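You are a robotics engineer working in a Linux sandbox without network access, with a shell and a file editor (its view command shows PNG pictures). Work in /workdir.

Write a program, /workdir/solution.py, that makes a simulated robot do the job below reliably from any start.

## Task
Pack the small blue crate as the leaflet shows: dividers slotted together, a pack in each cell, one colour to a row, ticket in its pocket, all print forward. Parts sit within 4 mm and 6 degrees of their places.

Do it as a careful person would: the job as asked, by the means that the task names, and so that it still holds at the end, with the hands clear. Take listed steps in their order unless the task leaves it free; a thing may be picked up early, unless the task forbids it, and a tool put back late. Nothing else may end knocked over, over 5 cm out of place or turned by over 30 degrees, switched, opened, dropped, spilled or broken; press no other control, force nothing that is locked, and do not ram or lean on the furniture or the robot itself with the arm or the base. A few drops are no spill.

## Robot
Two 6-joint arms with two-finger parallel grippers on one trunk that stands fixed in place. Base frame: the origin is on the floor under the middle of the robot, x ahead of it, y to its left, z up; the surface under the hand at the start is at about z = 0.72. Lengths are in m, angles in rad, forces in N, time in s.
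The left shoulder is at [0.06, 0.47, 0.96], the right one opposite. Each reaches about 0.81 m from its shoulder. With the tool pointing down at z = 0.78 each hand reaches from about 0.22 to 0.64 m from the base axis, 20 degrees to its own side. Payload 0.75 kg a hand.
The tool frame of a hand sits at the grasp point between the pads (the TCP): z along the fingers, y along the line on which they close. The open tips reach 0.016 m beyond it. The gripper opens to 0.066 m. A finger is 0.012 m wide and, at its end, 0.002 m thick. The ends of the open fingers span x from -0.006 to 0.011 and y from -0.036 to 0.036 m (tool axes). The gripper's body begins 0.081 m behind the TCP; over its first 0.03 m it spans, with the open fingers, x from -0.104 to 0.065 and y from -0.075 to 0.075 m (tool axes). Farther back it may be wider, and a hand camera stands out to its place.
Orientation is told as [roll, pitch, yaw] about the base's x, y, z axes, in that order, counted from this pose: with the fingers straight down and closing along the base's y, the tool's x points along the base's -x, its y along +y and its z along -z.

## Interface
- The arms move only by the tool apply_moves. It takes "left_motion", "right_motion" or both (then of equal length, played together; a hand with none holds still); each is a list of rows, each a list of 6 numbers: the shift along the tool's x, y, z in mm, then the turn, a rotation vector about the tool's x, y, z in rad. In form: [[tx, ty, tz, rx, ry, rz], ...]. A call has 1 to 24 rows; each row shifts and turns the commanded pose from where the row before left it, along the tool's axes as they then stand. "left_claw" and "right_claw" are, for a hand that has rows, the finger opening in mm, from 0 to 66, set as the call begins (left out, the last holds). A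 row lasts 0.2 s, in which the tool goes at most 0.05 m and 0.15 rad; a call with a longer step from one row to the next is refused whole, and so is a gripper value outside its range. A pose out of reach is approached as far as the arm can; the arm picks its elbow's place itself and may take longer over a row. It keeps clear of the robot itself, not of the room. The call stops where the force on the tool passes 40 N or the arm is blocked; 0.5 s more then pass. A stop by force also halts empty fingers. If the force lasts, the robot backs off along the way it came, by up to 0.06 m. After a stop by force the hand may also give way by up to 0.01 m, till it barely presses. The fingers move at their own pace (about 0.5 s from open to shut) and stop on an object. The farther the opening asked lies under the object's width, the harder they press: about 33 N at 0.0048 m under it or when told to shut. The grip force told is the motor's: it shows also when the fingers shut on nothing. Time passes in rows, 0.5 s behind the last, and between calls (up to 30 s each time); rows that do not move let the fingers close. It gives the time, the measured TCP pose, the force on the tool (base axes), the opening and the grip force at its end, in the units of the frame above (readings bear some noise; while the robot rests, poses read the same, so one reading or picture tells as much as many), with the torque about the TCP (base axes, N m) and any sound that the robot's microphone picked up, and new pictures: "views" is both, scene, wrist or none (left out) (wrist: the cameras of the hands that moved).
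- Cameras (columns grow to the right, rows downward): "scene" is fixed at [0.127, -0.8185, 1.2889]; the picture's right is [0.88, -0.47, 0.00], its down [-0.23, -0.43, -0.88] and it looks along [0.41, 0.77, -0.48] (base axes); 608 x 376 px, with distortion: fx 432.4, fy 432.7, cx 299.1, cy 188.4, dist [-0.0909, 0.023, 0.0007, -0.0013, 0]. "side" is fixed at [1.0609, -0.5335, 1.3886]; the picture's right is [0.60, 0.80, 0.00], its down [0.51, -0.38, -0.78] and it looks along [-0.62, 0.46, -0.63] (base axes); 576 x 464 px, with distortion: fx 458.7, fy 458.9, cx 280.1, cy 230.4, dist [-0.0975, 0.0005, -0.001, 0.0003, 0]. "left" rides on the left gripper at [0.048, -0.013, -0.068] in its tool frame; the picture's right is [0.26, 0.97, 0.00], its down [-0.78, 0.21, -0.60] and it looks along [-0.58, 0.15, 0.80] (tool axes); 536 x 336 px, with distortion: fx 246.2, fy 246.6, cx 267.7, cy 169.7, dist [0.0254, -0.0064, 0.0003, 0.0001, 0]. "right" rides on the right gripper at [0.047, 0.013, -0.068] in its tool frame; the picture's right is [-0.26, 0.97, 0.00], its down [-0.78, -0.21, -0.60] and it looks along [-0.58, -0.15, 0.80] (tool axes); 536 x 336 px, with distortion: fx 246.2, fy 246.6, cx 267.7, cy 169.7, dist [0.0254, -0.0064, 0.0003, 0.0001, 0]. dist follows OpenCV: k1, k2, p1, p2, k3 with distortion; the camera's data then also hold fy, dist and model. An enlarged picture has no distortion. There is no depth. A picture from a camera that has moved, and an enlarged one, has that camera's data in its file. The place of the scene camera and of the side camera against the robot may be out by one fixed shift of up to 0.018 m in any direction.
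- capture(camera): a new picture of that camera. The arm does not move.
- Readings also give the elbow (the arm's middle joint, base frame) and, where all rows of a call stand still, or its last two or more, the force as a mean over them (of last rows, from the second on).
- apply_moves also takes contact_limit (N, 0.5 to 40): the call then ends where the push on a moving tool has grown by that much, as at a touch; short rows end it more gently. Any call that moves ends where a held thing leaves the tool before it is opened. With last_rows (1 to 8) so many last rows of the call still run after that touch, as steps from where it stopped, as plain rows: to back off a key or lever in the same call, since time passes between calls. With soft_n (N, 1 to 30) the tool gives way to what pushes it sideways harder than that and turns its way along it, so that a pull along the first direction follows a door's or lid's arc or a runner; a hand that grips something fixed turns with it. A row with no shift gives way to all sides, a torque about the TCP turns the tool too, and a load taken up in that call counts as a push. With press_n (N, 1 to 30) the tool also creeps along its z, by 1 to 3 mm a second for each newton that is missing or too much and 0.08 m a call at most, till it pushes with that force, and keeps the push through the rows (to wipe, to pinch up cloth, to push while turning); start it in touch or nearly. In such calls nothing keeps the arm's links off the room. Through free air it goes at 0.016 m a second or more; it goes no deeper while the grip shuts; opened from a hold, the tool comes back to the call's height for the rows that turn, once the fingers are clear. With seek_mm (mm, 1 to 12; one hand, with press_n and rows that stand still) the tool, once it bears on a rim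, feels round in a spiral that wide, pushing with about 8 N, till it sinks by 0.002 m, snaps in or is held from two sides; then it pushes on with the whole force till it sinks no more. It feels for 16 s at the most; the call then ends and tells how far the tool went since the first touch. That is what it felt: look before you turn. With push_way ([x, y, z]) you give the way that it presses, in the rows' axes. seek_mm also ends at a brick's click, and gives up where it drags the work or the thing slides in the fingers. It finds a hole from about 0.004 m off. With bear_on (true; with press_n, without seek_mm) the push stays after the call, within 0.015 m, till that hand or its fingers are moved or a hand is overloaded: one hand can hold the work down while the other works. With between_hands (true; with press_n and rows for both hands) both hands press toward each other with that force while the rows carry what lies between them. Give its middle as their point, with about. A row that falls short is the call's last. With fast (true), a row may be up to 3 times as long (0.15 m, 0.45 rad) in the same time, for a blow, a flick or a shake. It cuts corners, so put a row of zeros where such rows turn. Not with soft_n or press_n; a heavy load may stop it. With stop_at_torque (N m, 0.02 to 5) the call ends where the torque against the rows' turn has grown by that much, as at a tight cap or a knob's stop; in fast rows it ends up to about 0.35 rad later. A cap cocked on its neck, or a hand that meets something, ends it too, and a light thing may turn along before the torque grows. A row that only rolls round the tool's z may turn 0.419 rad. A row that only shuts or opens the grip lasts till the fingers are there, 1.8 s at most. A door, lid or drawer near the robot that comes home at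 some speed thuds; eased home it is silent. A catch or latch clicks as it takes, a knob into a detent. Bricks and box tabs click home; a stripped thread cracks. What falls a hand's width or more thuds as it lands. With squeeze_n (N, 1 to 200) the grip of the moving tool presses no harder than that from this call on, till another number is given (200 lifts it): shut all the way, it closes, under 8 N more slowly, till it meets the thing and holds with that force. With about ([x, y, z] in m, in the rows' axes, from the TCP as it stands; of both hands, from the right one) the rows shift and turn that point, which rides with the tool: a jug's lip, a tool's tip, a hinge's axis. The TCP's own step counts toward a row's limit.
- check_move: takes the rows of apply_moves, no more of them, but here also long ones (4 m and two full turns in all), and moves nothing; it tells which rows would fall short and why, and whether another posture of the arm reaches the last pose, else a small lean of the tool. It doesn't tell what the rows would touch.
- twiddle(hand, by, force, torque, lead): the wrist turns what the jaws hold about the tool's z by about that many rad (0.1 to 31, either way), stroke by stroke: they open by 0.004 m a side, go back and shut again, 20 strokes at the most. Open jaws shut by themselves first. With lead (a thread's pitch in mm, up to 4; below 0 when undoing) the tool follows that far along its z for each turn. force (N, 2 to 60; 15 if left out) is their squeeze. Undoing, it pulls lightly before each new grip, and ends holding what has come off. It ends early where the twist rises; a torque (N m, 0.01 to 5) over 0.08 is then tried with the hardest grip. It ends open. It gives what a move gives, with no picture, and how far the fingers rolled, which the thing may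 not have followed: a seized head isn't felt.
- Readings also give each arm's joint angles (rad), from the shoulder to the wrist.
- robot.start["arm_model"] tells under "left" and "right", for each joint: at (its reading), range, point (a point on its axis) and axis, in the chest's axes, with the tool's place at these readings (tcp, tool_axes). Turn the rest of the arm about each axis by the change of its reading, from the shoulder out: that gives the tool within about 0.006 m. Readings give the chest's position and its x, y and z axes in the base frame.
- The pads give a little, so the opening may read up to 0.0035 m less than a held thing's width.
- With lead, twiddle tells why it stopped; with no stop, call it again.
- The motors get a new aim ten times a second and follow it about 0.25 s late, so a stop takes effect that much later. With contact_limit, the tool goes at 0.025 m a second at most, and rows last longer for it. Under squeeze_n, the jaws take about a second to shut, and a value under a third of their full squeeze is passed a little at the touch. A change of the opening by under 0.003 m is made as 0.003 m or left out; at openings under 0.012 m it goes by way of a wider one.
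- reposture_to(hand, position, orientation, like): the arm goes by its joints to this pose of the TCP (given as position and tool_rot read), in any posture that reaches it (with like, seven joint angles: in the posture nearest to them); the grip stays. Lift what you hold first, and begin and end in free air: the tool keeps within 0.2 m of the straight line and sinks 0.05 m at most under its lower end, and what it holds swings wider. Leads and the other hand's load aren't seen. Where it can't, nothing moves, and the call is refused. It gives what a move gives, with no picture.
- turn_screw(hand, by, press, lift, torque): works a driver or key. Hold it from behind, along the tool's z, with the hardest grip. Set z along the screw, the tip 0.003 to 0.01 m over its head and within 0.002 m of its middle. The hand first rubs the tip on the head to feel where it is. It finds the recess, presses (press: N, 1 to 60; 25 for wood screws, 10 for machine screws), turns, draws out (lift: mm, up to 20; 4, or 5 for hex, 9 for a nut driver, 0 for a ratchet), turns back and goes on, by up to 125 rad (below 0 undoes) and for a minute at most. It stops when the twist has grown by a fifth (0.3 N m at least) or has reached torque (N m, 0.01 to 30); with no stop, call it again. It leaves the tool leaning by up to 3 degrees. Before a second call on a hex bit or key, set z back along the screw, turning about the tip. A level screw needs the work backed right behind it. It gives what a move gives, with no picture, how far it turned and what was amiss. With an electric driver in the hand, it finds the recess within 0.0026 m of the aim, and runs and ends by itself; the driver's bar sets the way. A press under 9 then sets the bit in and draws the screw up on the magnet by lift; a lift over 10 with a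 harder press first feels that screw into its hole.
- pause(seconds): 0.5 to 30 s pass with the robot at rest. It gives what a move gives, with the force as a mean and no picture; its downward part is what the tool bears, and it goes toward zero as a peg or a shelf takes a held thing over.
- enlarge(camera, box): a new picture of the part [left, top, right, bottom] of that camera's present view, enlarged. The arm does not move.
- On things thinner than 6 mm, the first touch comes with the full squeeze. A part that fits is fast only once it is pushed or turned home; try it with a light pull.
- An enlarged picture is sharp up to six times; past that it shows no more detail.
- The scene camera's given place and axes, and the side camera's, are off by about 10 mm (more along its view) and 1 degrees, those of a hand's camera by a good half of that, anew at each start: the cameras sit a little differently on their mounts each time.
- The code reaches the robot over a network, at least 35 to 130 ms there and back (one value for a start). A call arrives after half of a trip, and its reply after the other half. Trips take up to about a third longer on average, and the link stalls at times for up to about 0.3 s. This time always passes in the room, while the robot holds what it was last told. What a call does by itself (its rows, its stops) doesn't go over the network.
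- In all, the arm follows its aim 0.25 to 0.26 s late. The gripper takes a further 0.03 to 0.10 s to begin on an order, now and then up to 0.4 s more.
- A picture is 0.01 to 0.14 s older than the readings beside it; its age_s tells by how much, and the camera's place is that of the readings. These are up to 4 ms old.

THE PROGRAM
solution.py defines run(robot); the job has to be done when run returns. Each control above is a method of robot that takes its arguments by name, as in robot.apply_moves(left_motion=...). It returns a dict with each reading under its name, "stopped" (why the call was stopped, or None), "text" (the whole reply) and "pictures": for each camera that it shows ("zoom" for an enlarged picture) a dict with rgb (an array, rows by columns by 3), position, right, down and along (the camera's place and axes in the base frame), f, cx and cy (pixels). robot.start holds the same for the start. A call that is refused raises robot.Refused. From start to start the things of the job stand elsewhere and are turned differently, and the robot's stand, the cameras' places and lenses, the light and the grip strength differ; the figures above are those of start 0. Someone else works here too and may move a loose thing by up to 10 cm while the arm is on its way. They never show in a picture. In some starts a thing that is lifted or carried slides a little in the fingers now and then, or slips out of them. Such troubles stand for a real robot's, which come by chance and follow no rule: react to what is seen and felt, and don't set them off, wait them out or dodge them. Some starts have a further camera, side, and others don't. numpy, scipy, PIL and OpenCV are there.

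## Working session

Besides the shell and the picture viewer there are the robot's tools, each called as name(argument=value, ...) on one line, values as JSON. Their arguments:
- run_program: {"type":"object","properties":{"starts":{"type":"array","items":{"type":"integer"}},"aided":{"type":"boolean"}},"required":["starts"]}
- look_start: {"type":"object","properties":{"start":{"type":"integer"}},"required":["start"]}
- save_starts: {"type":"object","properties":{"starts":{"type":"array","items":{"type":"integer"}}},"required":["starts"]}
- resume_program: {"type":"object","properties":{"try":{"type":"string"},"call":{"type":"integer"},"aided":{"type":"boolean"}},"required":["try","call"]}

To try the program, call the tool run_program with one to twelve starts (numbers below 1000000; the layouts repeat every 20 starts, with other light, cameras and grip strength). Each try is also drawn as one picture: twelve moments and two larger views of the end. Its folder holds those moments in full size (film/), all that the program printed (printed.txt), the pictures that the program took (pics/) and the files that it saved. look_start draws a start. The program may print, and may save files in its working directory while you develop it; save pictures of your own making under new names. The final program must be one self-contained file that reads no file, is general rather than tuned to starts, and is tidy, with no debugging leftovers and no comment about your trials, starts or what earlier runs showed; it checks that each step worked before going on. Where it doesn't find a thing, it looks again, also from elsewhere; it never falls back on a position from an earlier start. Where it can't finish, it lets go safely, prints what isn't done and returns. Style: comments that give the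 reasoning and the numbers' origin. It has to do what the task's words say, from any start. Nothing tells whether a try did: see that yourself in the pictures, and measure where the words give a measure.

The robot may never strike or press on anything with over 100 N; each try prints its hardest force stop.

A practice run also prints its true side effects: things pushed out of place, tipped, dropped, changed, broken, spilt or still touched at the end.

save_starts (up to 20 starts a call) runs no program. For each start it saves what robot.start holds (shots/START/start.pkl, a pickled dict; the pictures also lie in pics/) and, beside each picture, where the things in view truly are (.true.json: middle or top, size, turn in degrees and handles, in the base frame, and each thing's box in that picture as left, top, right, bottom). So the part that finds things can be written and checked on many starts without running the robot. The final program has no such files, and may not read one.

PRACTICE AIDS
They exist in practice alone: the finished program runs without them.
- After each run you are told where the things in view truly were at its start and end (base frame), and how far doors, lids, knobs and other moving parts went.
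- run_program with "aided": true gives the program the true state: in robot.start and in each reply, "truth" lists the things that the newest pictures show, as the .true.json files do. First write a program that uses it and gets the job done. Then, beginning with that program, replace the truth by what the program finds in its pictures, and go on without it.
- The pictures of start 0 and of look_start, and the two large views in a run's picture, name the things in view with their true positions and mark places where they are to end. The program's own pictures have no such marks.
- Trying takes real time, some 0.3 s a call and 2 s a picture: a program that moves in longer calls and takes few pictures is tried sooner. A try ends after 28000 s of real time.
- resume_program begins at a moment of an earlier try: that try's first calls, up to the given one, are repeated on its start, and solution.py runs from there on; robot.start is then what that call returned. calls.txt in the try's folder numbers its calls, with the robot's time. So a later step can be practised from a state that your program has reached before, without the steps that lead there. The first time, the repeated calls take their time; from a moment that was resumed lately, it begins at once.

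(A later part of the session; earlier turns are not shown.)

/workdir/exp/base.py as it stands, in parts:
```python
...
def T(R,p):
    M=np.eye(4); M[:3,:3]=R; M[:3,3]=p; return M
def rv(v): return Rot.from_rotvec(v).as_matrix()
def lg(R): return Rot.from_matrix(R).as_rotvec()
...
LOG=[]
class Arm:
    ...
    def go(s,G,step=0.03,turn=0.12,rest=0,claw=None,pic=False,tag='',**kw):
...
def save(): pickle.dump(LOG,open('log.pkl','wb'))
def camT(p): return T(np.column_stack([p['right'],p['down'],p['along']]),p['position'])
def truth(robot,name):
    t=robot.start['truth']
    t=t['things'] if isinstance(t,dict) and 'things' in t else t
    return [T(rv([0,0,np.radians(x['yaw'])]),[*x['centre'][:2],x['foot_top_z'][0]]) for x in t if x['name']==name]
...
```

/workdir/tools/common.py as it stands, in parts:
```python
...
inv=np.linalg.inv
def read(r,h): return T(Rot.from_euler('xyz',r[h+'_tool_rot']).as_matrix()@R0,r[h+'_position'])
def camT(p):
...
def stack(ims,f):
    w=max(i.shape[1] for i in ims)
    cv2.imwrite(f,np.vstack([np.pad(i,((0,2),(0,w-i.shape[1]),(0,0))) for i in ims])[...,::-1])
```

View /workdir/v/a.png

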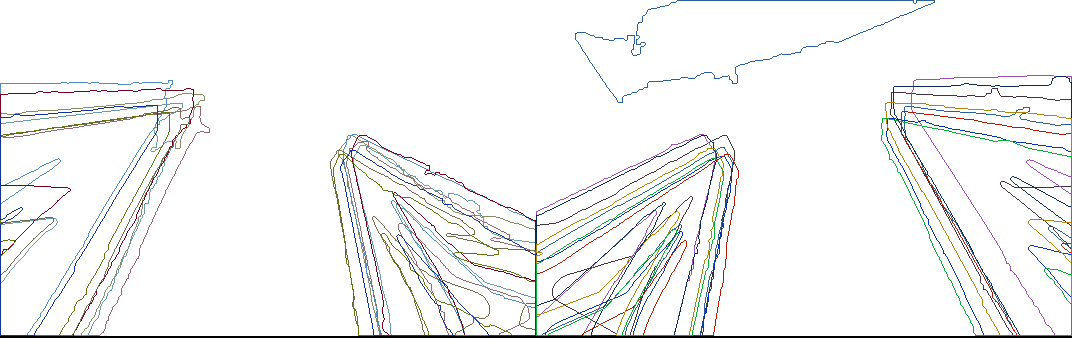

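View /workdir/v/sheet_right.png

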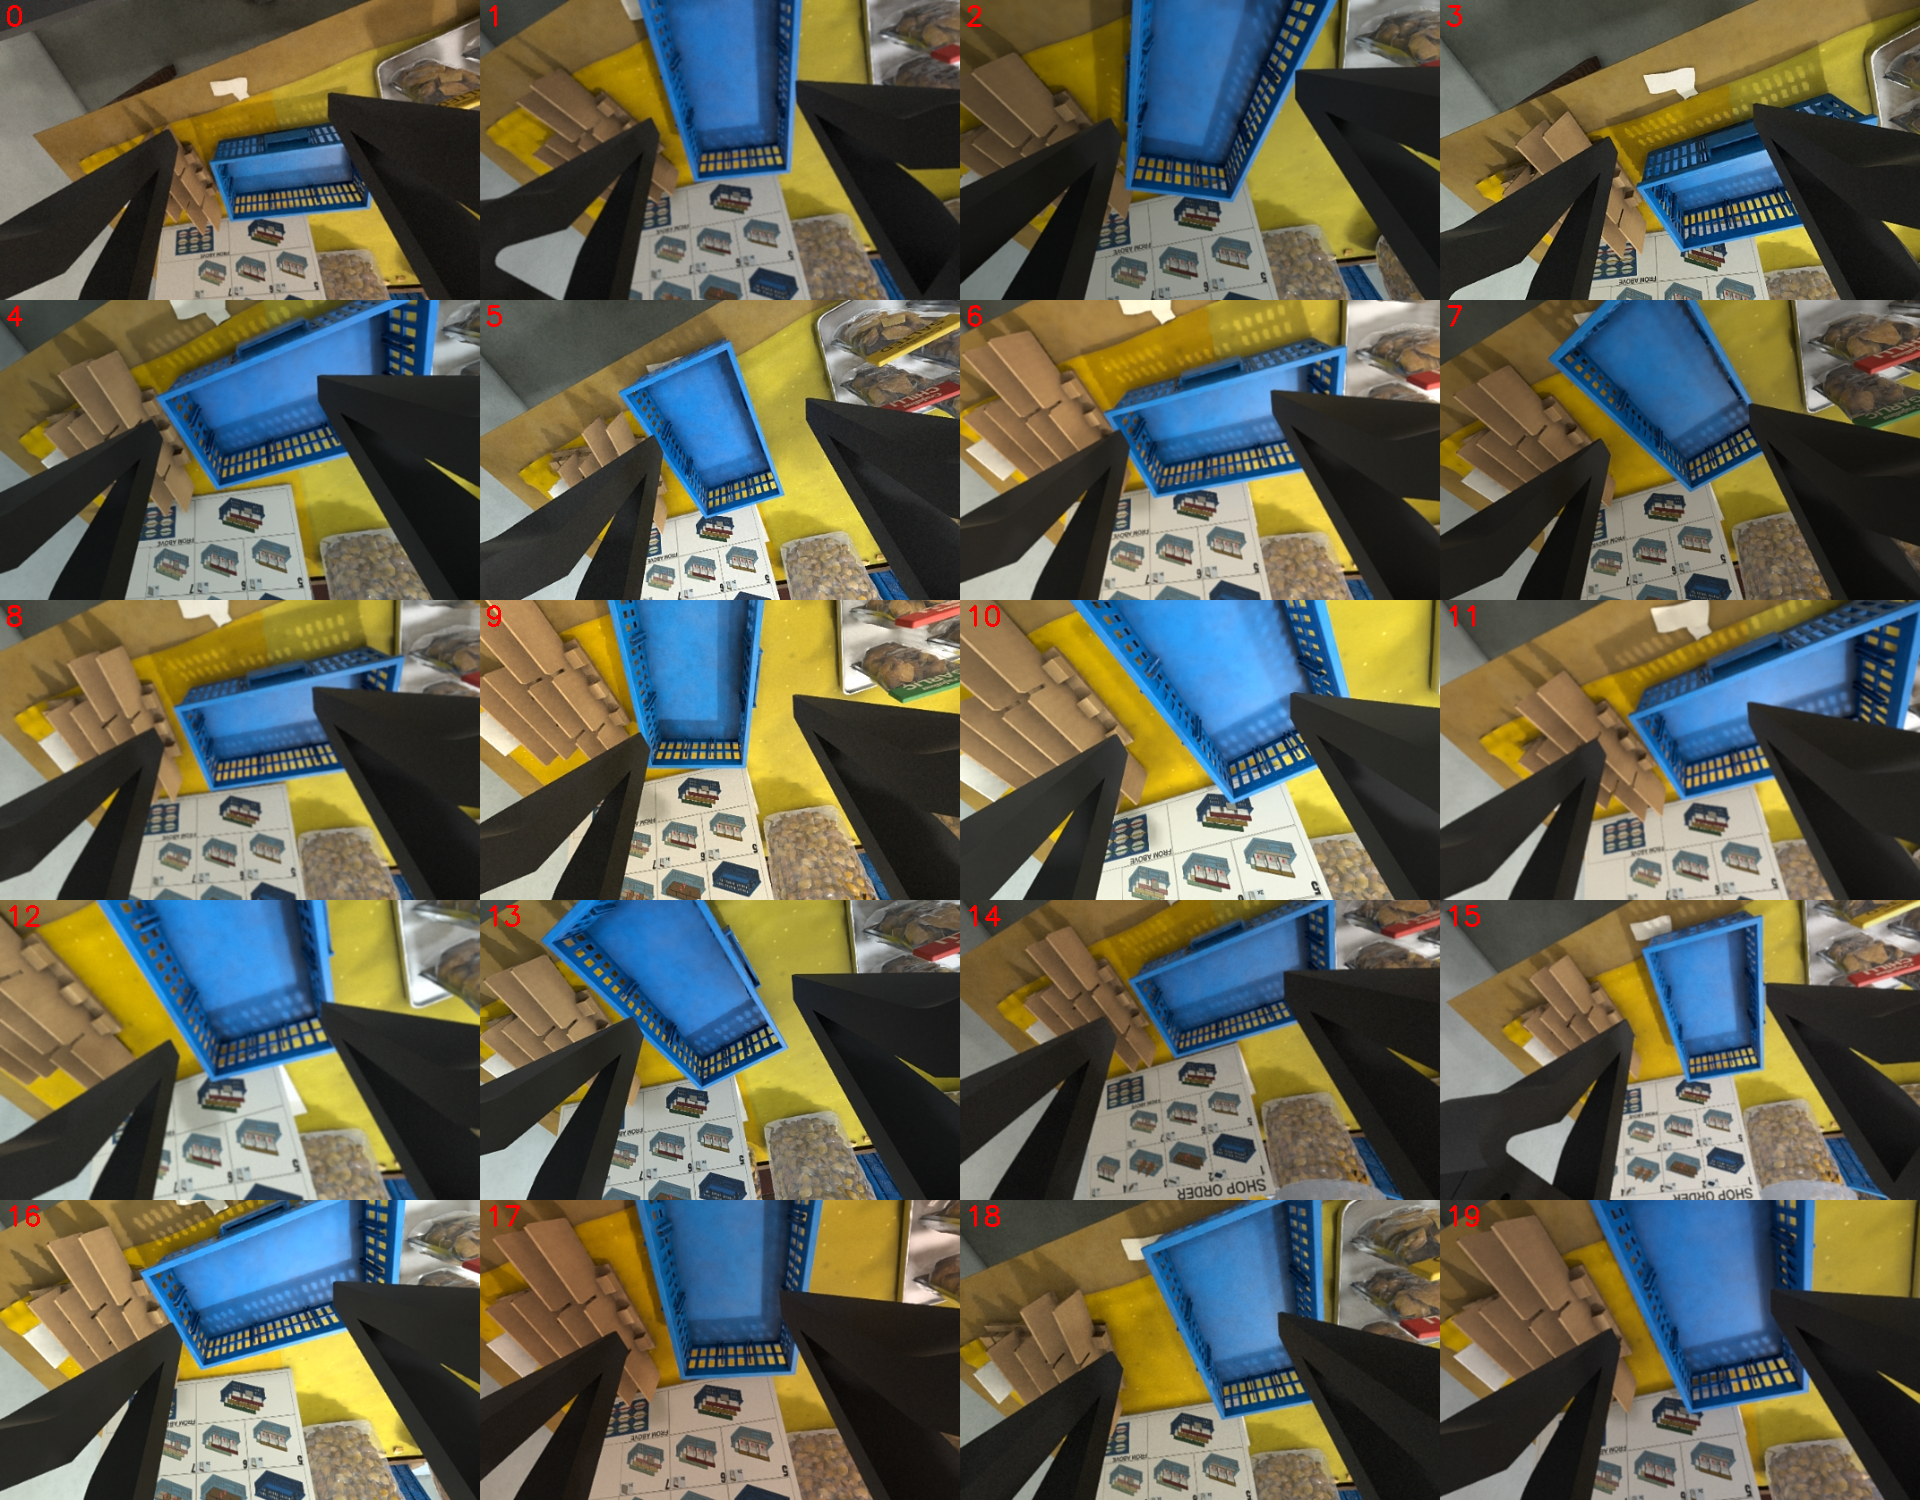

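```bash
cd /workdir && mkdir -p src && cat > src/10_geometry.py <<'E'
import itertools

import cv2
import numpy as np
from scipy.optimize import least_squares

MM = 0.001
DEG = np.pi / 180


# ---------------------------------------------------------------------------
# Poses: 4 x 4 matrices; a small change of pose is [shift, rotation vector]
# ---------------------------------------------------------------------------

def rotation(vector):
    return cv2.Rodrigues(np.asarray(vector, float).reshape(3, 1))[0]


def rotation_vector(matrix):
    axis = np.array([matrix[2, 1] - matrix[1, 2], matrix[0, 2] - matrix[2, 0], matrix[1, 0] - matrix[0, 1]]) / 2
    sine, cosine = np.linalg.norm(axis), (np.trace(matrix) - 1) / 2
    if cosine < -0.9:
        return cv2.Rodrigues(np.ascontiguousarray(matrix))[0].ravel()
    return axis if sine < 1e-12 else axis * np.arctan2(sine, cosine) / sine


def frame(position=(0, 0, 0), turn=(0, 0, 0)):
    pose = np.eye(4)
    pose[:3, :3] = turn if np.ndim(turn) == 2 else rotation(turn)
    pose[:3, 3] = position
    return pose


def twist(change):
    return frame(change[:3], change[3:6])


def untwist(pose):
    return np.r_[pose[:3, 3], rotation_vector(pose[:3, :3])]


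def inverse(pose):
    return frame(-pose[:3, :3].T @ pose[:3, 3], pose[:3, :3].T)


def apply(pose, points):
    return np.asarray(points) @ pose[:3, :3].T + pose[:3, 3]


def unit(vectors):
    return vectors / (np.linalg.norm(vectors, axis=-1, keepdims=True) + 1e-12)


def yaw_of(pose):
    return np.arctan2(pose[1, 0], pose[0, 0])


def wrap(angle):
    return (angle + np.pi) % (2 * np.pi) - np.pi


def raised(pose, height):
    return frame([0, 0, height]) @ pose

E
cat > tools/proto.py <<'E'
exec(open('/workdir/src/10_geometry.py').read())
import pickle,json
def box(x,y,z,r=0): return [min(x),min(y),min(z),max(x),max(y),max(z),r]
class Shape:
    def __init__(s,boxes,step=5):
        s.set_boxes(boxes); B=s.boxes
        rows=[]
        for i,b in enumerate(B):
            for ax in range(3):
                n=max(1,int(round((b[3+ax]-b[ax]-2*b[6])/(step*MM))))
                for sa,sb in itertools.product((-1,1),repeat=2):
                    for k in range(n): rows.append((i,ax,sa,sb,(k+.5)/n))
        s.rows=np.array(rows); s.place()
        e=0.35*MM
        c=s.P+s.r[:,None]*(s.A+s.B)
        keep=~(s.inside(c+e*(s.A-s.B))|s.inside(c+e*(s.B-s.A))|s.inside(c+e*(s.B+s.A)))
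        s.rows=s.rows[keep]; s.place()
    def set_boxes(s,b): s.boxes=np.array(b,float)*MM
    def place(s):
        i,ax,sa,sb=s.rows[:,:4].astype(int).T; f=s.rows[:,4]; b=s.boxes[i]; I=np.eye(3)
        s.T=I[ax]; s.A=I[(ax+1)%3]*sa[:,None]; s.B=I[(ax+2)%3]*sb[:,None]; s.r=b[:,6]
        half=(b[:,3:6]-b[:,:3])/2-s.r[:,None]
        s.P=(b[:,:3]+b[:,3:6])/2+half*(s.A+s.B+s.T*(2*f[:,None]-1)); s.box=i
    def inside(s,P): return ((P[:,None]>s.boxes[:,:3])&(P[:,None]<s.boxes[:,3:6])).all(2).any(1)
    def hit(s,eye,P):
        d=(P-eye); d=np.where(abs(d)<1e-9,1e-9,d); iv=(1/d).astype(np.float32)
        sh=0.3*s.boxes[:,6:7]+0.05*MM
        lo=(s.boxes[:,:3]+sh-eye).astype(np.float32); hi=(s.boxes[:,3:6]-sh-eye).astype(np.float32)
        t0=np.zeros((len(P),len(lo)),np.float32); t1=np.full_like(t0,np.inf)
        for k in range(3):
            a=iv[:,k:k+1]*lo[:,k]; b=iv[:,k:k+1]*hi[:,k]
            np.maximum(t0,np.minimum(a,b),out=t0); np.minimum(t1,np.maximum(a,b),out=t1)
        return np.where(t0<t1,t0,np.inf).min(1)
class View:
    def __init__(s,p):
        s.p=p; s.rgb=p['rgb'].astype(np.float32); s.h,s.w=s.rgb.shape[:2]
        U,_,V=np.linalg.svd(np.column_stack([p['right'],p['down'],p['along']])); s.told=frame(p['position'],U@V)
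        s.f=np.array([p['f'],p.get('fy',p['f'])]); s.c=np.array([p['cx'],p['cy']])+C0; s.dist=p.get('dist',np.zeros(5))
    def project(s,q):
        z=np.maximum(q[...,2],1e-3); x=np.clip(q[...,0]/z,-1.6,1.6); y=np.clip(q[...,1]/z,-1.6,1.6)
        k1,k2,p1,p2,k3=s.dist; r=x*x+y*y; g=1+r*(k1+r*(k2+r*k3))
        return s.c+s.f*np.stack([x*g+2*p1*x*y+p2*(r+2*x*x),y*g+p1*(r+2*y*y)+2*p2*x*y],-1)
    def sample(s,uv):
        uv=uv.astype(np.float32); return cv2.remap(s.rgb,uv[...,0],uv[...,1],cv2.INTER_CUBIC,borderMode=cv2.BORDER_REPLICATE)
C0=np.zeros(2)
def blue(c): return (c[...,2]-c[...,0])>0.2*(c[...,2]+c[...,0])+6
def dark(c): return (c.max(-1)<75)&(c.max(-1)-c.min(-1)<18)
def edges(view,M,S,reach,test,crease=True,others=(),hard=False,minc=10,nodark=True):
    eye=inverse(M)[:3,3]; v=eye-S.P
    fa=(v*S.A).sum(1); fb=(v*S.B).sum(1)
    sil=(fa>0)!=(fb>0); cr=(fa>0)&(fb>0)&((S.A[:,2]>.5)|(S.B[:,2]>.5))&crease&(np.minimum(fa,fb)>0.25*np.hypot(fa,fb))
    idx=np.flatnonzero(sil|cr); 
    n=unit(np.cross(v[idx],S.T[idx])); mid=(S.A+S.B)[idx]/2**.5
    n*=np.where(sil[idx],np.sign((n*mid).sum(1)),-np.sign(n[:,2]))[:,None]
    off=np.where(sil[idx,None],n,mid)
    P=S.P[idx]+off*S.r[idx,None]; q=apply(M,P); uv=view.project(q)
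    ok=(q[:,2]>.02)&(uv>3).all(1)&(uv<[view.w-4,view.h-4]).all(1)
    idx,P,n,uv,off,q=[a[ok] for a in (idx,P,n,uv,off,q)]
    if not len(idx): return None
    dist=np.linalg.norm(q,axis=1); px=(q[:,2]/view.f[0])[:,None]
    t=S.hit(eye,P+off*(0.3*S.r[idx,None]+0.1*MM)); ok=t>1-0.3*MM/dist
    t2=S.hit(eye,P+n*(px*2+0.3*S.r[idx,None])); ok&=(t2>1+1*MM/dist)|~sil[idx]
    free=np.isinf(t2)
    if hard: ok&=free
    for O,N in others:
        X=inverse(N)@M; ok&=O.hit(apply(X,eye),apply(X,P+n*px*2))>1; ok&=O.hit(apply(X,eye),apply(X,P-n*px*2))>1
    idx,P,n,uv,off,free=[a[ok] for a in (idx,P,n,uv,off,free)]
    if not len(idx): return None
    tg=unit(view.project(apply(M,P+S.T[idx]*1e-4))-uv); nr=tg[:,::-1]*[1,-1]
    nr*=np.sign(((view.project(apply(M,P+n*1e-4))-uv)*nr).sum(1))[:,None]
    ss=np.arange(-reach-2.5,reach+2.6,.5)
    g=uv[:,None]+ss[:,None]*nr[:,None]
    prof=sum(view.sample(g+k*tg[:,None]) for k in(-1,0,1))/3
    d=prof[:,2:]-prof[:,:-2]; G=np.pad(np.linalg.norm(d,axis=2),((0,0),(1,1)))
    c=G[:,4:-4]; l=G[:,3:-5]; r=G[:,5:-3]; ci=prof[:,:-8]; co=prof[:,8:]
    ti,to=test(ci),test(co)
    good=(c>=l)&(c>r)&(c>minc)&ti
    if nodark: good&=~dark(co)
    good&=np.where(sil[idx,None],~to|~free[:,None],to&(ci.sum(2)>1.15*co.sum(2)))
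    good&=c>0.4*(c*good).max(1,keepdims=True)
    pos=ss[4:-4]+.25*(r-l)/np.maximum(2*c-l-r,1e-6)
    cost=np.where(good,abs(pos),1e3); k=np.argsort(cost,1)[:,:3]
    cand=np.where(np.take_along_axis(good,k,1),np.take_along_axis(pos,k,1),1e3)
    return dict(idx=idx,P=P,off=off,uv=uv,nr=nr,cand=cand,sil=sil[idx],free=free)
def resid(view,M,E,P=None):
    d=((view.project(apply(M,E['P'] if P is None else P))-E['uv'])*E['nr']).sum(1)[:,None]-E['cand']
    return np.take_along_axis(d,abs(d).argmin(1)[:,None],1)[:,0]
def fit(view,M,S,test,stages,W=None,**kw):
    M0=M; W=1/np.array([.03]*3+[.08]*3) if W is None else W
    for reach,SS in stages:
        E=edges(view,M,SS or S,reach,test,crease=reach<=4,hard=reach>4,**kw)
        if E is None: return M,None,0
        for sc in (reach/2,reach/3,reach/4,reach/5):
            sc=max(sc,.5); r=resid(view,M,E); J=np.stack([(resid(view,twist(e*1e-6)@M,E)-r)/1e-6 for e in np.eye(6)],1)
            w=(abs(r)<100)*(abs(J).max(1)<1e5)/(1+(r/sc)**2)**2/sc**2/4
            x=untwist(M@inverse(M0))
            M=twist(np.linalg.solve(J.T@(J*w[:,None])+np.diag(W**2),-J.T@(w*r)-W**2*x))@M
    r=resid(view,M,E)
    return M,E,(abs(r)<1).mean()
def draw(view,M,E,s=2,im=None):
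    if im is None: im=cv2.resize(view.p['rgb'],None,fx=s,fy=s,interpolation=cv2.INTER_CUBIC)
    if E is None: return im
    r=resid(view,M,E); uv=view.project(apply(M,E['P']))
    for p,e in zip(uv,r): cv2.circle(im,tuple(np.round(((p+.5)*s-.5)*8).astype(int)),8,(0,255,0) if abs(e)<1 else (255,0,0),-1,cv2.LINE_AA,3)
    return im
CP=dict(IX=138,IY=76.5,t=3,OX=146,OY=84.5,H=88,rz=80,fl=5,z1=18,z2=41,z3=47,z4=70,px=13.85,wx=5.3,py=15.6,wy=6,gx=46.5,gy=26,gap=5,rt=2.6,rd=6,rh=67,rr=1.5,r2=1.,PX=42,PY=93.5,pw=37,po=40,pz0=28,pz1=58,pz2=70,pl=3,plz=26)
def crate(p):
    g=type('o',(),p); B=[box((-g.IX,g.IX),(-g.IY,g.IY),(0,g.fl))]
    for s in(-1,1):
        wy=(s*g.IY,s*(g.IY+g.t)); wx=(s*g.IX,s*(g.IX+g.t))
        for z in((0,g.z1),(g.z2,g.z3),(g.z4,g.rz+2)):
            B+=[box((-g.IX-g.t,g.IX+g.t),wy,z),box(wx,(-g.IY,g.IY),z)]
        B+=[box((k*g.px-g.wx/2,k*g.px+g.wx/2),wy,(g.z1,g.z4)) for k in range(-10,11)]
        B+=[box(wx,(k*g.py-g.wy/2,k*g.py+g.wy/2),(g.z1,g.z4)) for k in range(-5,6)]
        B+=[box((-g.OX,g.OX),(s*g.IY,s*g.OY),(g.rz,g.H),g.rr),box((s*g.IX,s*g.OX),(-g.OY,g.OY),(g.rz,g.H),g.rr)]
        for a,b in itertools.product((-1,1),repeat=2):
            B+=[box((a*g.gx+b*g.gap/2,a*g.gx+b*(g.gap/2+g.rt)),(s*g.IY,s*(g.IY-g.rd)),(g.fl,g.rh),g.r2),
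                box((s*g.IX,s*(g.IX-g.rd)),(a*g.gy+b*g.gap/2,a*g.gy+b*(g.gap/2+g.rt)),(g.fl,g.rh),g.r2)]
        B+=[box((s*g.pw,s*g.po),(-g.OY,-g.PY),(g.pz0,g.pz2),g.r2)]
    B+=[box((-g.PX,g.PX),(-g.IY-g.t,-g.OY),(g.plz,g.rz+2)),box((-g.po,g.po),(-g.PY,-g.PY+g.pl),(g.pz0,g.pz1),g.r2)]
    return B
def loadpic(f):
    p=json.load(open(f[:-4]+'.json')); p['rgb']=cv2.imread(f)[...,::-1].copy(); return p
def sh(M): v=untwist(M); return np.round(np.r_[v[:3]*1000,np.degrees(v[3:])],2)
np.set_printoptions(precision=3,suppress=True,linewidth=170)
def grid(ims,cols,f):
    h=max(i.shape[0] for i in ims); w=max(i.shape[1] for i in ims)
    P=[np.pad(i,((0,h-i.shape[0]),(0,w-i.shape[1]),(0,0))) for i in ims]
    while len(P)%cols: P.append(np.zeros_like(P[0]))
    cv2.imwrite(f,np.vstack([np.hstack(P[i:i+cols]) for i in range(0,len(P),cols)])[...,::-1])
HULL=Shape([box((-146,146),(-84.5,84.5),(80,88),1.5),box((-141,141),(-79.5,79.5),(0,81))],6)
E
cat > tools/m3.py <<'E'
from proto import *
import time
S=Shape(crate(CP),7); print(len(S.P))
C=frame([0.403,-0.053,0.72],[0,0,-85*DEG])@frame([0,.0045,0])
out=[];ims=[]
for run in ['004_start14','005_start14']:
  for e in pickle.load(open(f'runs/{run}/log.pkl','rb')):
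    for p in e['pics']:
        v=View(p)
        if blue(v.rgb).mean()<0.12: continue
        t=time.time()
        M0=inverse(v.told)@C; k=v.f[0]/246
        if p['box'] is not None and p['cam'] in('left','right'): M,E,q=fit(v,last,S,blue,[(8,None),(4,None),(3,None),(2,None)],W=1/np.array([.001]*3+[.003]*3))
        else:
            k=min(k,3)
            M,E,q=fit(v,M0,S,blue,[(25*k,HULL),(12*k,HULL),(6*k,HULL),(6,HULL),(4,None),(3,None),(2,None)]); last=M
        print(run,p['cam'],p['box'],sh(C@inverse(M)@inverse(v.told)),round(q,2),len(E['P']),round(time.time()-t,2))
        out.append((p,M,q)); ims.append(draw(v,M,E,1))
pickle.dump(out,open('tools/m3.pkl','wb'))
grid([cv2.resize(i,None,fx=.75,fy=.75,interpolation=cv2.INTER_AREA)[:260] for i in ims],5,'v/a.png')
E
python3 tools/m3.py
```

```text
3139
004_start14 right None [ 40.24 -19.55  -6.88  -1.99  -2.4   -0.94] 0.3 1198 0.07
004_start14 right None [ 52.84 -26.97 -23.38  -1.52  -2.75   0.23] 0.45 1126 0.06
004_start14 right None [-12.71 -18.72  13.16  -1.89   1.67   0.36] 0.16 1144 0.06
004_start14 right None [ 19.36 -40.24 -13.42  -2.29  -0.53   0.9 ] 0.12 1151 0.06
004_start14 right None [ 43.1  -22.79 -23.29  -0.84  -2.89   1.76] 0.16 831 0.04
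004_start14 right None [ 36.66 -26.01 -30.23  -2.44  -2.28   0.03] 0.63 975 0.05
004_start14 right None [ 20.87 -26.63 -15.2   -1.07  -1.55   1.07] 0.16 820 0.05
004_start14 right [170, 100, 370, 230] [ 20.29 -27.11 -14.79  -1.07  -1.54   1.09] 0.08 247 0.02
005_start14 right None [ 53.34 -32.23 -22.99  -2.22  -2.34  -1.02] 0.63 1029 0.06
005_start14 right [127, 15, 425, 202] [ 53.53 -31.57 -23.77  -2.18  -2.34  -0.99] 0.65 980 0.05
005_start14 scene [196, 155, 370, 262] [ 22.45  15.3  -11.62  -0.03  -0.18   0.03] 0.67 1281 0.08
005_start14 side [234, 169, 399, 302] [-0.49 -6.28 -3.79 -0.12  0.25  0.15] 0.75 1399 0.09
005_start14 scene [195, 187, 297, 250] [ 19.23 -23.52 -13.74  -0.9   -0.6   -0.74] 0.23 407 0.04
005_start14 right None [ 49.57 -25.89 -20.19  -1.61  -2.37   0.35] 0.49 1334 0.07
005_start14 right [172, 101, 386, 235] [ 48.84 -26.03 -20.97  -1.64  -2.34   0.27] 0.48 299 0.02
005_start14 right None [ 26.12 -20.18 -13.46  -1.91  -1.9    0.21] 0.17 1270 0.07
005_start14 right [142, 3, 385, 156] [ 26.25 -21.16 -13.42  -1.94  -1.91   0.24] 0.09 195 0.02
005_start14 right [210, 203, 344, 287] [ 26.78 -20.52 -13.33  -1.92  -1.93   0.18] 0.08 264 0.02
005_start14 right None [ 42.43 -33.39 -28.28  -2.07  -2.41   0.59] 0.32 627 0.04
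005_start14 right [247, 137, 381, 221] [ 42.71 -33.5  -27.83  -2.08  -2.42   0.52] 0.21 159 0.02
005_start14 right None [ 65.99  -7.22 -34.63  -0.76  -4.31   0.1 ] 0.21 471 0.03
005_start14 right [233, 64, 367, 148] [ 67.21  -7.17 -34.95  -0.76  -4.38   0.13] 0.16 114 0.02
005_start14 right None [ 39.2  -31.34 -30.58  -2.68  -2.08  -0.54] 0.71 1030 0.06
005_start14 right [101, 28, 458, 252] [ 40.23 -32.47 -31.26  -2.75  -2.13  -0.52] 0.79 949 0.05
005_start14 scene [242, 220, 468, 360] [ 12.55  -4.11 -12.91  -0.32   0.28  -1.28] 0.25 371 0.04
005_start14 left None [ 28.74  23.56 -16.09   2.15  -1.62   2.44] 0.49 1116 0.07
```

```bash
cd /workdir && cat >> exp/base.py <<'E'
class Kin:
    def __init__(s,start,h):
        m=start['arm_model'][h]; J=[0,1,3,4,5,6]
        s.at=np.array(m['at'])[J]; s.rng=np.array(m['range'])[J]; s.pt=np.array(m['point'])[J]+start['chest position']; s.ax=np.array(m['axis'])[J]
        s.ax/=np.linalg.norm(s.ax,axis=1)[:,None]
        U,_,V=np.linalg.svd(np.array(m['tool_axes']).T); s.home=T(U@V,np.array(m['tcp'])+start['chest position'])
    def fk(s,q,jac=False):
        M=np.eye(4); A=[];P=[]
        for a,p,d in zip(s.ax,s.pt,q-s.at):
            A.append(M[:3,:3]@a);P.append(M[:3,:3]@p+M[:3,3]); R=rv(a*d); M=M@T(R,p-R@p)
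        M=M@s.home
        if not jac: return M
        A=np.array(A);P=np.array(P)
        return M,np.hstack([np.cross(A,M[:3,3]-P),A]).T,P
    def ik(s,G,q):
        q=np.array(q,float)
        for i in range(40):
            M,J,P=s.fk(q,True); e=np.r_[G[:3,3]-M[:3,3],lg(G[:3,:3]@M[:3,:3].T)]
            if abs(e).max()<1e-6: return q
            d=np.linalg.solve(J.T@J+1e-6*np.eye(6),J.T@e); q+=d*min(1,.4/abs(d).max())
        return None
def joints(r,h): return np.array(r[h+'_joint angles'])[[0,1,3,4,5,6]]
E
cat > tools/m4.py <<'E'
exec(open('exp/base.py').read())
np.set_printoptions(precision=3,suppress=True,linewidth=170)
st=pickle.load(open('shots/14/start.pkl','rb'))
K={h:Kin(st,h) for h in('left','right')}
for run in ['004_start14','005_start14']:
  L=pickle.load(open(f'runs/{run}/log.pkl','rb'))
  for e in (L[:12]+L[-10:] if run[2]=='4' else L):
    h=e['h'];k=K[h];q=joints(e['r'],h);M=read(e['r'],h);F=k.fk(q);qc=k.ik(e['cmd'],q)
    print(h[0],np.round((F[:3,3]-M[:3,3])*1000,1),np.round(np.degrees(lg(F[:3,:3]@M[:3,:3].T)),2),q,np.round((q-qc)*1000,1))
E
python3 tools/m4.py
```

```text
r [ 0.2  0.4 -0.4] [ 0.   -0.03 -0.01] [1.065 0.384 0.97  0.002 1.799 1.063] [ 0.3  0.7  0.1  0.  -2.   0.6]
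r [0.  0.3 0. ] [ 0.04 -0.02 -0.05] [1.054 0.442 1.18  0.003 1.501 1.052] [  2.6 -10.8 -17.6   2.3   9.3   1.4]
r [ 0.5 -0.2  0.4] [ 0.09 -0.05 -0.11] [1.052 0.443 1.182 0.003 1.497 1.051] [  0.6  -9.8 -15.6   2.3   5.3   0.4]
r [ 0.2  0.1 -0.1] [0.05 0.   0.  ] [1.052 0.445 1.183 0.003 1.496 1.051] [  0.6  -7.8 -14.6   2.3   4.3   0.4]
r [0.2 0.2 0.2] [0.05 0.   0.  ] [1.052 0.445 1.183 0.003 1.496 1.051] [  2.4  -9.7 -11.5   2.3   3.1   2.2]
r [-0.2 -0.2 -0.2] [-0.05 -0.06 -0.05] [1.051 0.445 1.185 0.003 1.496 1.049] [  3.2 -11.6  -6.4   2.3   1.9   2. ]
r [-0.  -0.2 -0. ] [-0.05 -0.06 -0.05] [1.049 0.445 1.185 0.003 1.496 1.047] [  3.  -13.6  -3.2   2.3   0.7   1.7]
r [ 0.1 -0.2  0. ] [-0.02 -0.    0.  ] [1.045 0.449 1.185 0.003 1.496 1.044] [  0.8 -11.5  -0.    2.3  -0.5   0.5]
r [-0.2 -0.  -0.5] [-0.07  0.02  0.06] [1.044 0.45  1.185 0.003 1.496 1.042] [  1.6 -12.5   3.1   2.3  -1.7   0.3]
r [ 0.1 -0.   0.2] [ 0.03 -0.03  0.06] [1.042 0.45  1.183 0.003 1.496 1.04 ] [  1.3 -14.5   4.4   2.3  -3.    0.1]
r [-0.  -0.   0.2] [ 0.03 -0.03  0.06] [1.042 0.45  1.183 0.003 1.496 1.04 ] [ -0.4 -12.5   1.1   2.3  -1.7  -1.7]
r [-0.  -0.1  0.3] [ 0.03 -0.03  0.06] [1.042 0.45  1.183 0.003 1.496 1.04 ] [ -2.2 -10.5  -2.    2.3  -0.5  -3.5]
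r [-0.  -0.1 -0.6] [-0.03 -0.05  0.03] [1.002 0.543 1.288 0.003 1.293 1.   ] [  2.8 -21.3   5.4   2.3  -2.2   1.7]
r [ 0.1 -0.2 -0.4] [ 0.04 -0.04 -0.  ] [1.    0.545 1.29  0.005 1.29  0.998] [  0.8 -19.3   7.4   4.3  -5.2  -0.3]
r [ 0.   0.2 -0. ] [ 0.01 -0.03 -0.07] [1.    0.546 1.29  0.002 1.29  1.   ] [  0.8 -18.3   7.4   1.3  -5.2   1.7]
r [ 0.1 -0.3 -0.1] [-0.02  0.09 -0.04] [0.892 0.766 1.108 0.007 1.271 0.888] [  2.  -19.7  18.    6.4   4.5  -1.2]
r [ 0.1  0.2 -0. ] [ 0.1  -0.   -0.08] [ 0.801  0.579  1.372  0.005  1.216 -0.766] [ 1.1 31.4 -9.6  5.6  3.   5.3]
r [-0.1  0.3 -0.4] [ 0.09  0.   -0.07] [ 0.909  0.845  0.963  0.002  1.328 -0.66 ] [-3.9 -7.3 -0.6  2.5  1.6 -1.6]
r [0.1 0.1 0.1] [-0.03 -0.04  0.03] [ 0.529 -0.131  2.211  0.012  1.065  0.389] [  1.1  13.8 -11.1  11.7  -0.2 -15.8]
r [ 0.1  0.1 -0.1] [ 0.04 -0.05  0.01] [0.539 0.267 1.944 0.012 0.934 0.405] [ -5.8 -17.    7.9  11.6  11.7 -16.7]
r [-0.1  0.4  0.2] [0.06 0.   0.03] [0.152 0.211 2.077 0.023 0.878 0.014] [ 6.1 22.8 -7.2 23.   7.9 -9.1]
r [0.9 0.1 0.1] [-0.02 -0.13  0.05] [-0.031  0.141  2.073  0.024  0.955 -1.74 ] [ -1.6  25.5  10.3  25.   -8.4 -17.5]
r [-0.1  0.4  0.1] [-0.03 -0.05  0.07] [1.002 0.499 1.094 0.003 1.531 0.998] [  2.8 -16.2  -1.1   2.3  -0.8  -0.5]
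r [ 0.1 -0.1 -0. ] [ 0.11 -0.01  0.  ] [ 1.145  0.49   1.517 -0.002  1.157  1.147] [ -0.6  27.9 -10.9  -2.8   5.    2.4]
r [ 0.1  0.1 -0.4] [ 0.07 -0.04  0.01] [ 0.993  0.583  1.415 -0.002  1.141  0.995] [  4.8 -14.9  14.   -2.7  -2.2   7.8]
r [ 0.1 -0.4  0.2] [-0.05  0.    0.01] [0.787 0.658 1.314 0.003 1.161 0.787] [  1.8 -13.8  11.3   2.4  -6.7   2.8]
r [-0.  -0.5 -0.4] [-0.06  0.08 -0.  ] [0.71  0.824 1.009 0.005 1.302 0.71 ] [  1.6 -15.6  21.3   4.5 -12.9   2.4]
r [-0.1 -0.1  0.1] [-0.03  0.03  0.02] [ 0.735  0.396  1.325  0.007  1.44  -0.916] [ -4.3  31.2 -11.7   7.7  -0.6   3.3]
r [-0.1  0.1  0.2] [-0.    0.02 -0.08] [-0.087  0.089  2.018  0.021  1.037 -1.794] [  1.    7.1 -10.7  22.    6.1 -12.8]
r [ 0.2  0.2 -0.2] [ 0.   -0.01  0.08] [-0.133  0.204  2.054  0.417  1.007 -2.086] [  3.5  -9.   -1.6  15.2   3.1 -15.8]
r [ 0.2 -0.1  0.1] [ 0.02 -0.01 -0.01] [0.831 0.234 1.457 0.003 1.438 0.827] [ -3.3 -23.6  26.8   2.4 -16.3  -6.5]
l [ 0.2  0.  -0.1] [0.02 0.1  0.04] [ 0.834 -0.264  2.054  0.     1.361  0.951] [-3.7  9.6 -9.2 -0.6  8.5 -8. ]
l [-0.2 -0.3 -0.1] [-0.05  0.08 -0.1 ] [ 0.777 -0.122  2.178 -0.003  1.073 -0.613] [  1.2 -15.1  -3.6  -2.5   5.3   7.9]
l [-0.4  0.3 -0.5] [0.08 0.09 0.05] [ 0.773 -0.052  2.236 -0.003  0.948 -0.62 ] [ -2.8 -13.3  -5.7  -2.4   8.6   0.8]
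l [-0.1 -0.3  0. ] [-0.05 -0.02 -0.08] [ 0.775  0.031  2.279 -0.003  0.819 -0.62 ] [ -0.8 -13.9  -9.3  -2.4   9.9   0.7]
l [-0.1 -0.2 -0.1] [ 0.04  0.02 -0.04] [ 0.775  0.035  2.283 -0.005  0.812 -0.618] [-0.8 -9.9 -5.3 -4.4  2.9  2.7]
l [ 0.  -0.3  0.2] [-0.04 -0.01 -0.07] [ 0.778 -0.201  1.96  -0.005  1.405 -0.618] [  2.2  16.3  18.   -4.5 -12.7   3.1]
l [0.1 0.  0.1] [ 0.05 -0.06 -0.04] [ 1.011  0.827  0.429 -0.016  1.862 -0.461] [ -7.  -27.6   9.6 -15.6  -6.4   5.3]
l [-0.3 -0.1  0.2] [-0.03  0.07 -0.04] [ 1.033  0.869  0.415 -0.005  1.88   0.707] [ 15.2  13.6  -2.9  -5.5  11.  -48.5]
```

```bash
cd /workdir && cat > exp/e3.py <<'E'
def run(robot):
    rng=np.random.default_rng(int(robot.start['left_position'][0]*1e4))
    arms={h:Arm(robot,h) for h in('left','right')}
    C=truth(robot,'small crate')[0]
    park={'left':pose([0.3,0.5,1.05]),'right':pose([0.3,-0.5,1.05])}
    LOG.append(dict(tag='start',h=None,r={k:v for k,v in robot.start.items()},pics=[]))
    arms['left'].go(park['left'],step=.045,turn=.14)
    for h in('right','left'):
        A=arms[h];K=Kin(robot.start,h); X=np.linalg.inv(read(robot.start,h))@camT(robot.start['pictures'][h])
        sg=1 if h=='right' else -1
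        Gs=[]
        while len(Gs)<18:
            yaw=sg*rng.uniform(-60,160)
            R=rv([*rng.normal(0,.25,2),0])@pose([0,0,0],yaw=yaw)[:3,:3]
            if -R[2,2]<np.cos(.6): continue
            ray=R@X[:3,:3]@np.array([rng.normal(0,.1),rng.normal(-.25,.08),1]); ray/=np.linalg.norm(ray)
            p=C[:3,3]+[0,0,.06]-ray*rng.uniform(.2,.42)-R@X[:3,3]
            if p[2]<.93 or p[2]>1.1 or p[0]>C[0,3]+.03 or p[0]<.2: continue
            G=T(R,p); w=p-.2*R[:,2]
            if np.linalg.norm(w-K.pt[1])>.59: continue
            q0=joints(robot.start,h); q0[5]-=np.radians(yaw)*sg
            q=K.ik(G,q0)
            if q is None or (q<K.rng[:,0]+.1).any() or (q>K.rng[:,1]-.1).any(): continue
            Gs.append((sg*yaw,G))
        Gs=[g for y,g in sorted(Gs,key=lambda a:a[0])]
        for i,G in enumerate(Gs[::2]+Gs[::-2]):
            A.go(G,step=.045,turn=.14,rest=2,pic=True,tag='look')
            if i==4:
                for d in([8,0,0,0,0,0],[-8,0,0,0,0,0],[0,0,0,0,0,50],[0,0,0,0,0,-50],[0,0,0,50,0,0],[0,0,0,-50,0,0],[0,0,0,0,50,0],[0,0,0,0,-50,0]):
                    d=np.array(d)/1000; A.go(G@T(rv(d[3:]),d[:3]),rest=2,pic=True,tag='small')
                for c in(45,25,10,0): A.go(G,claw=c,rest=3,pic=True,tag='claw')
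                A.go(G,claw=66,rest=3)
        A.go(pose([0.3,-sg*.25,1.05]),step=.045,turn=.14)
        A.go(park[h],step=.045,turn=.14)
    save()
E
cat exp/base.py exp/e3.py | sed 's/^        print(tag.*/        if s.r["stopped"]: print(s.r["stopped"])/' > solution.py
```

```text
(no output)
```

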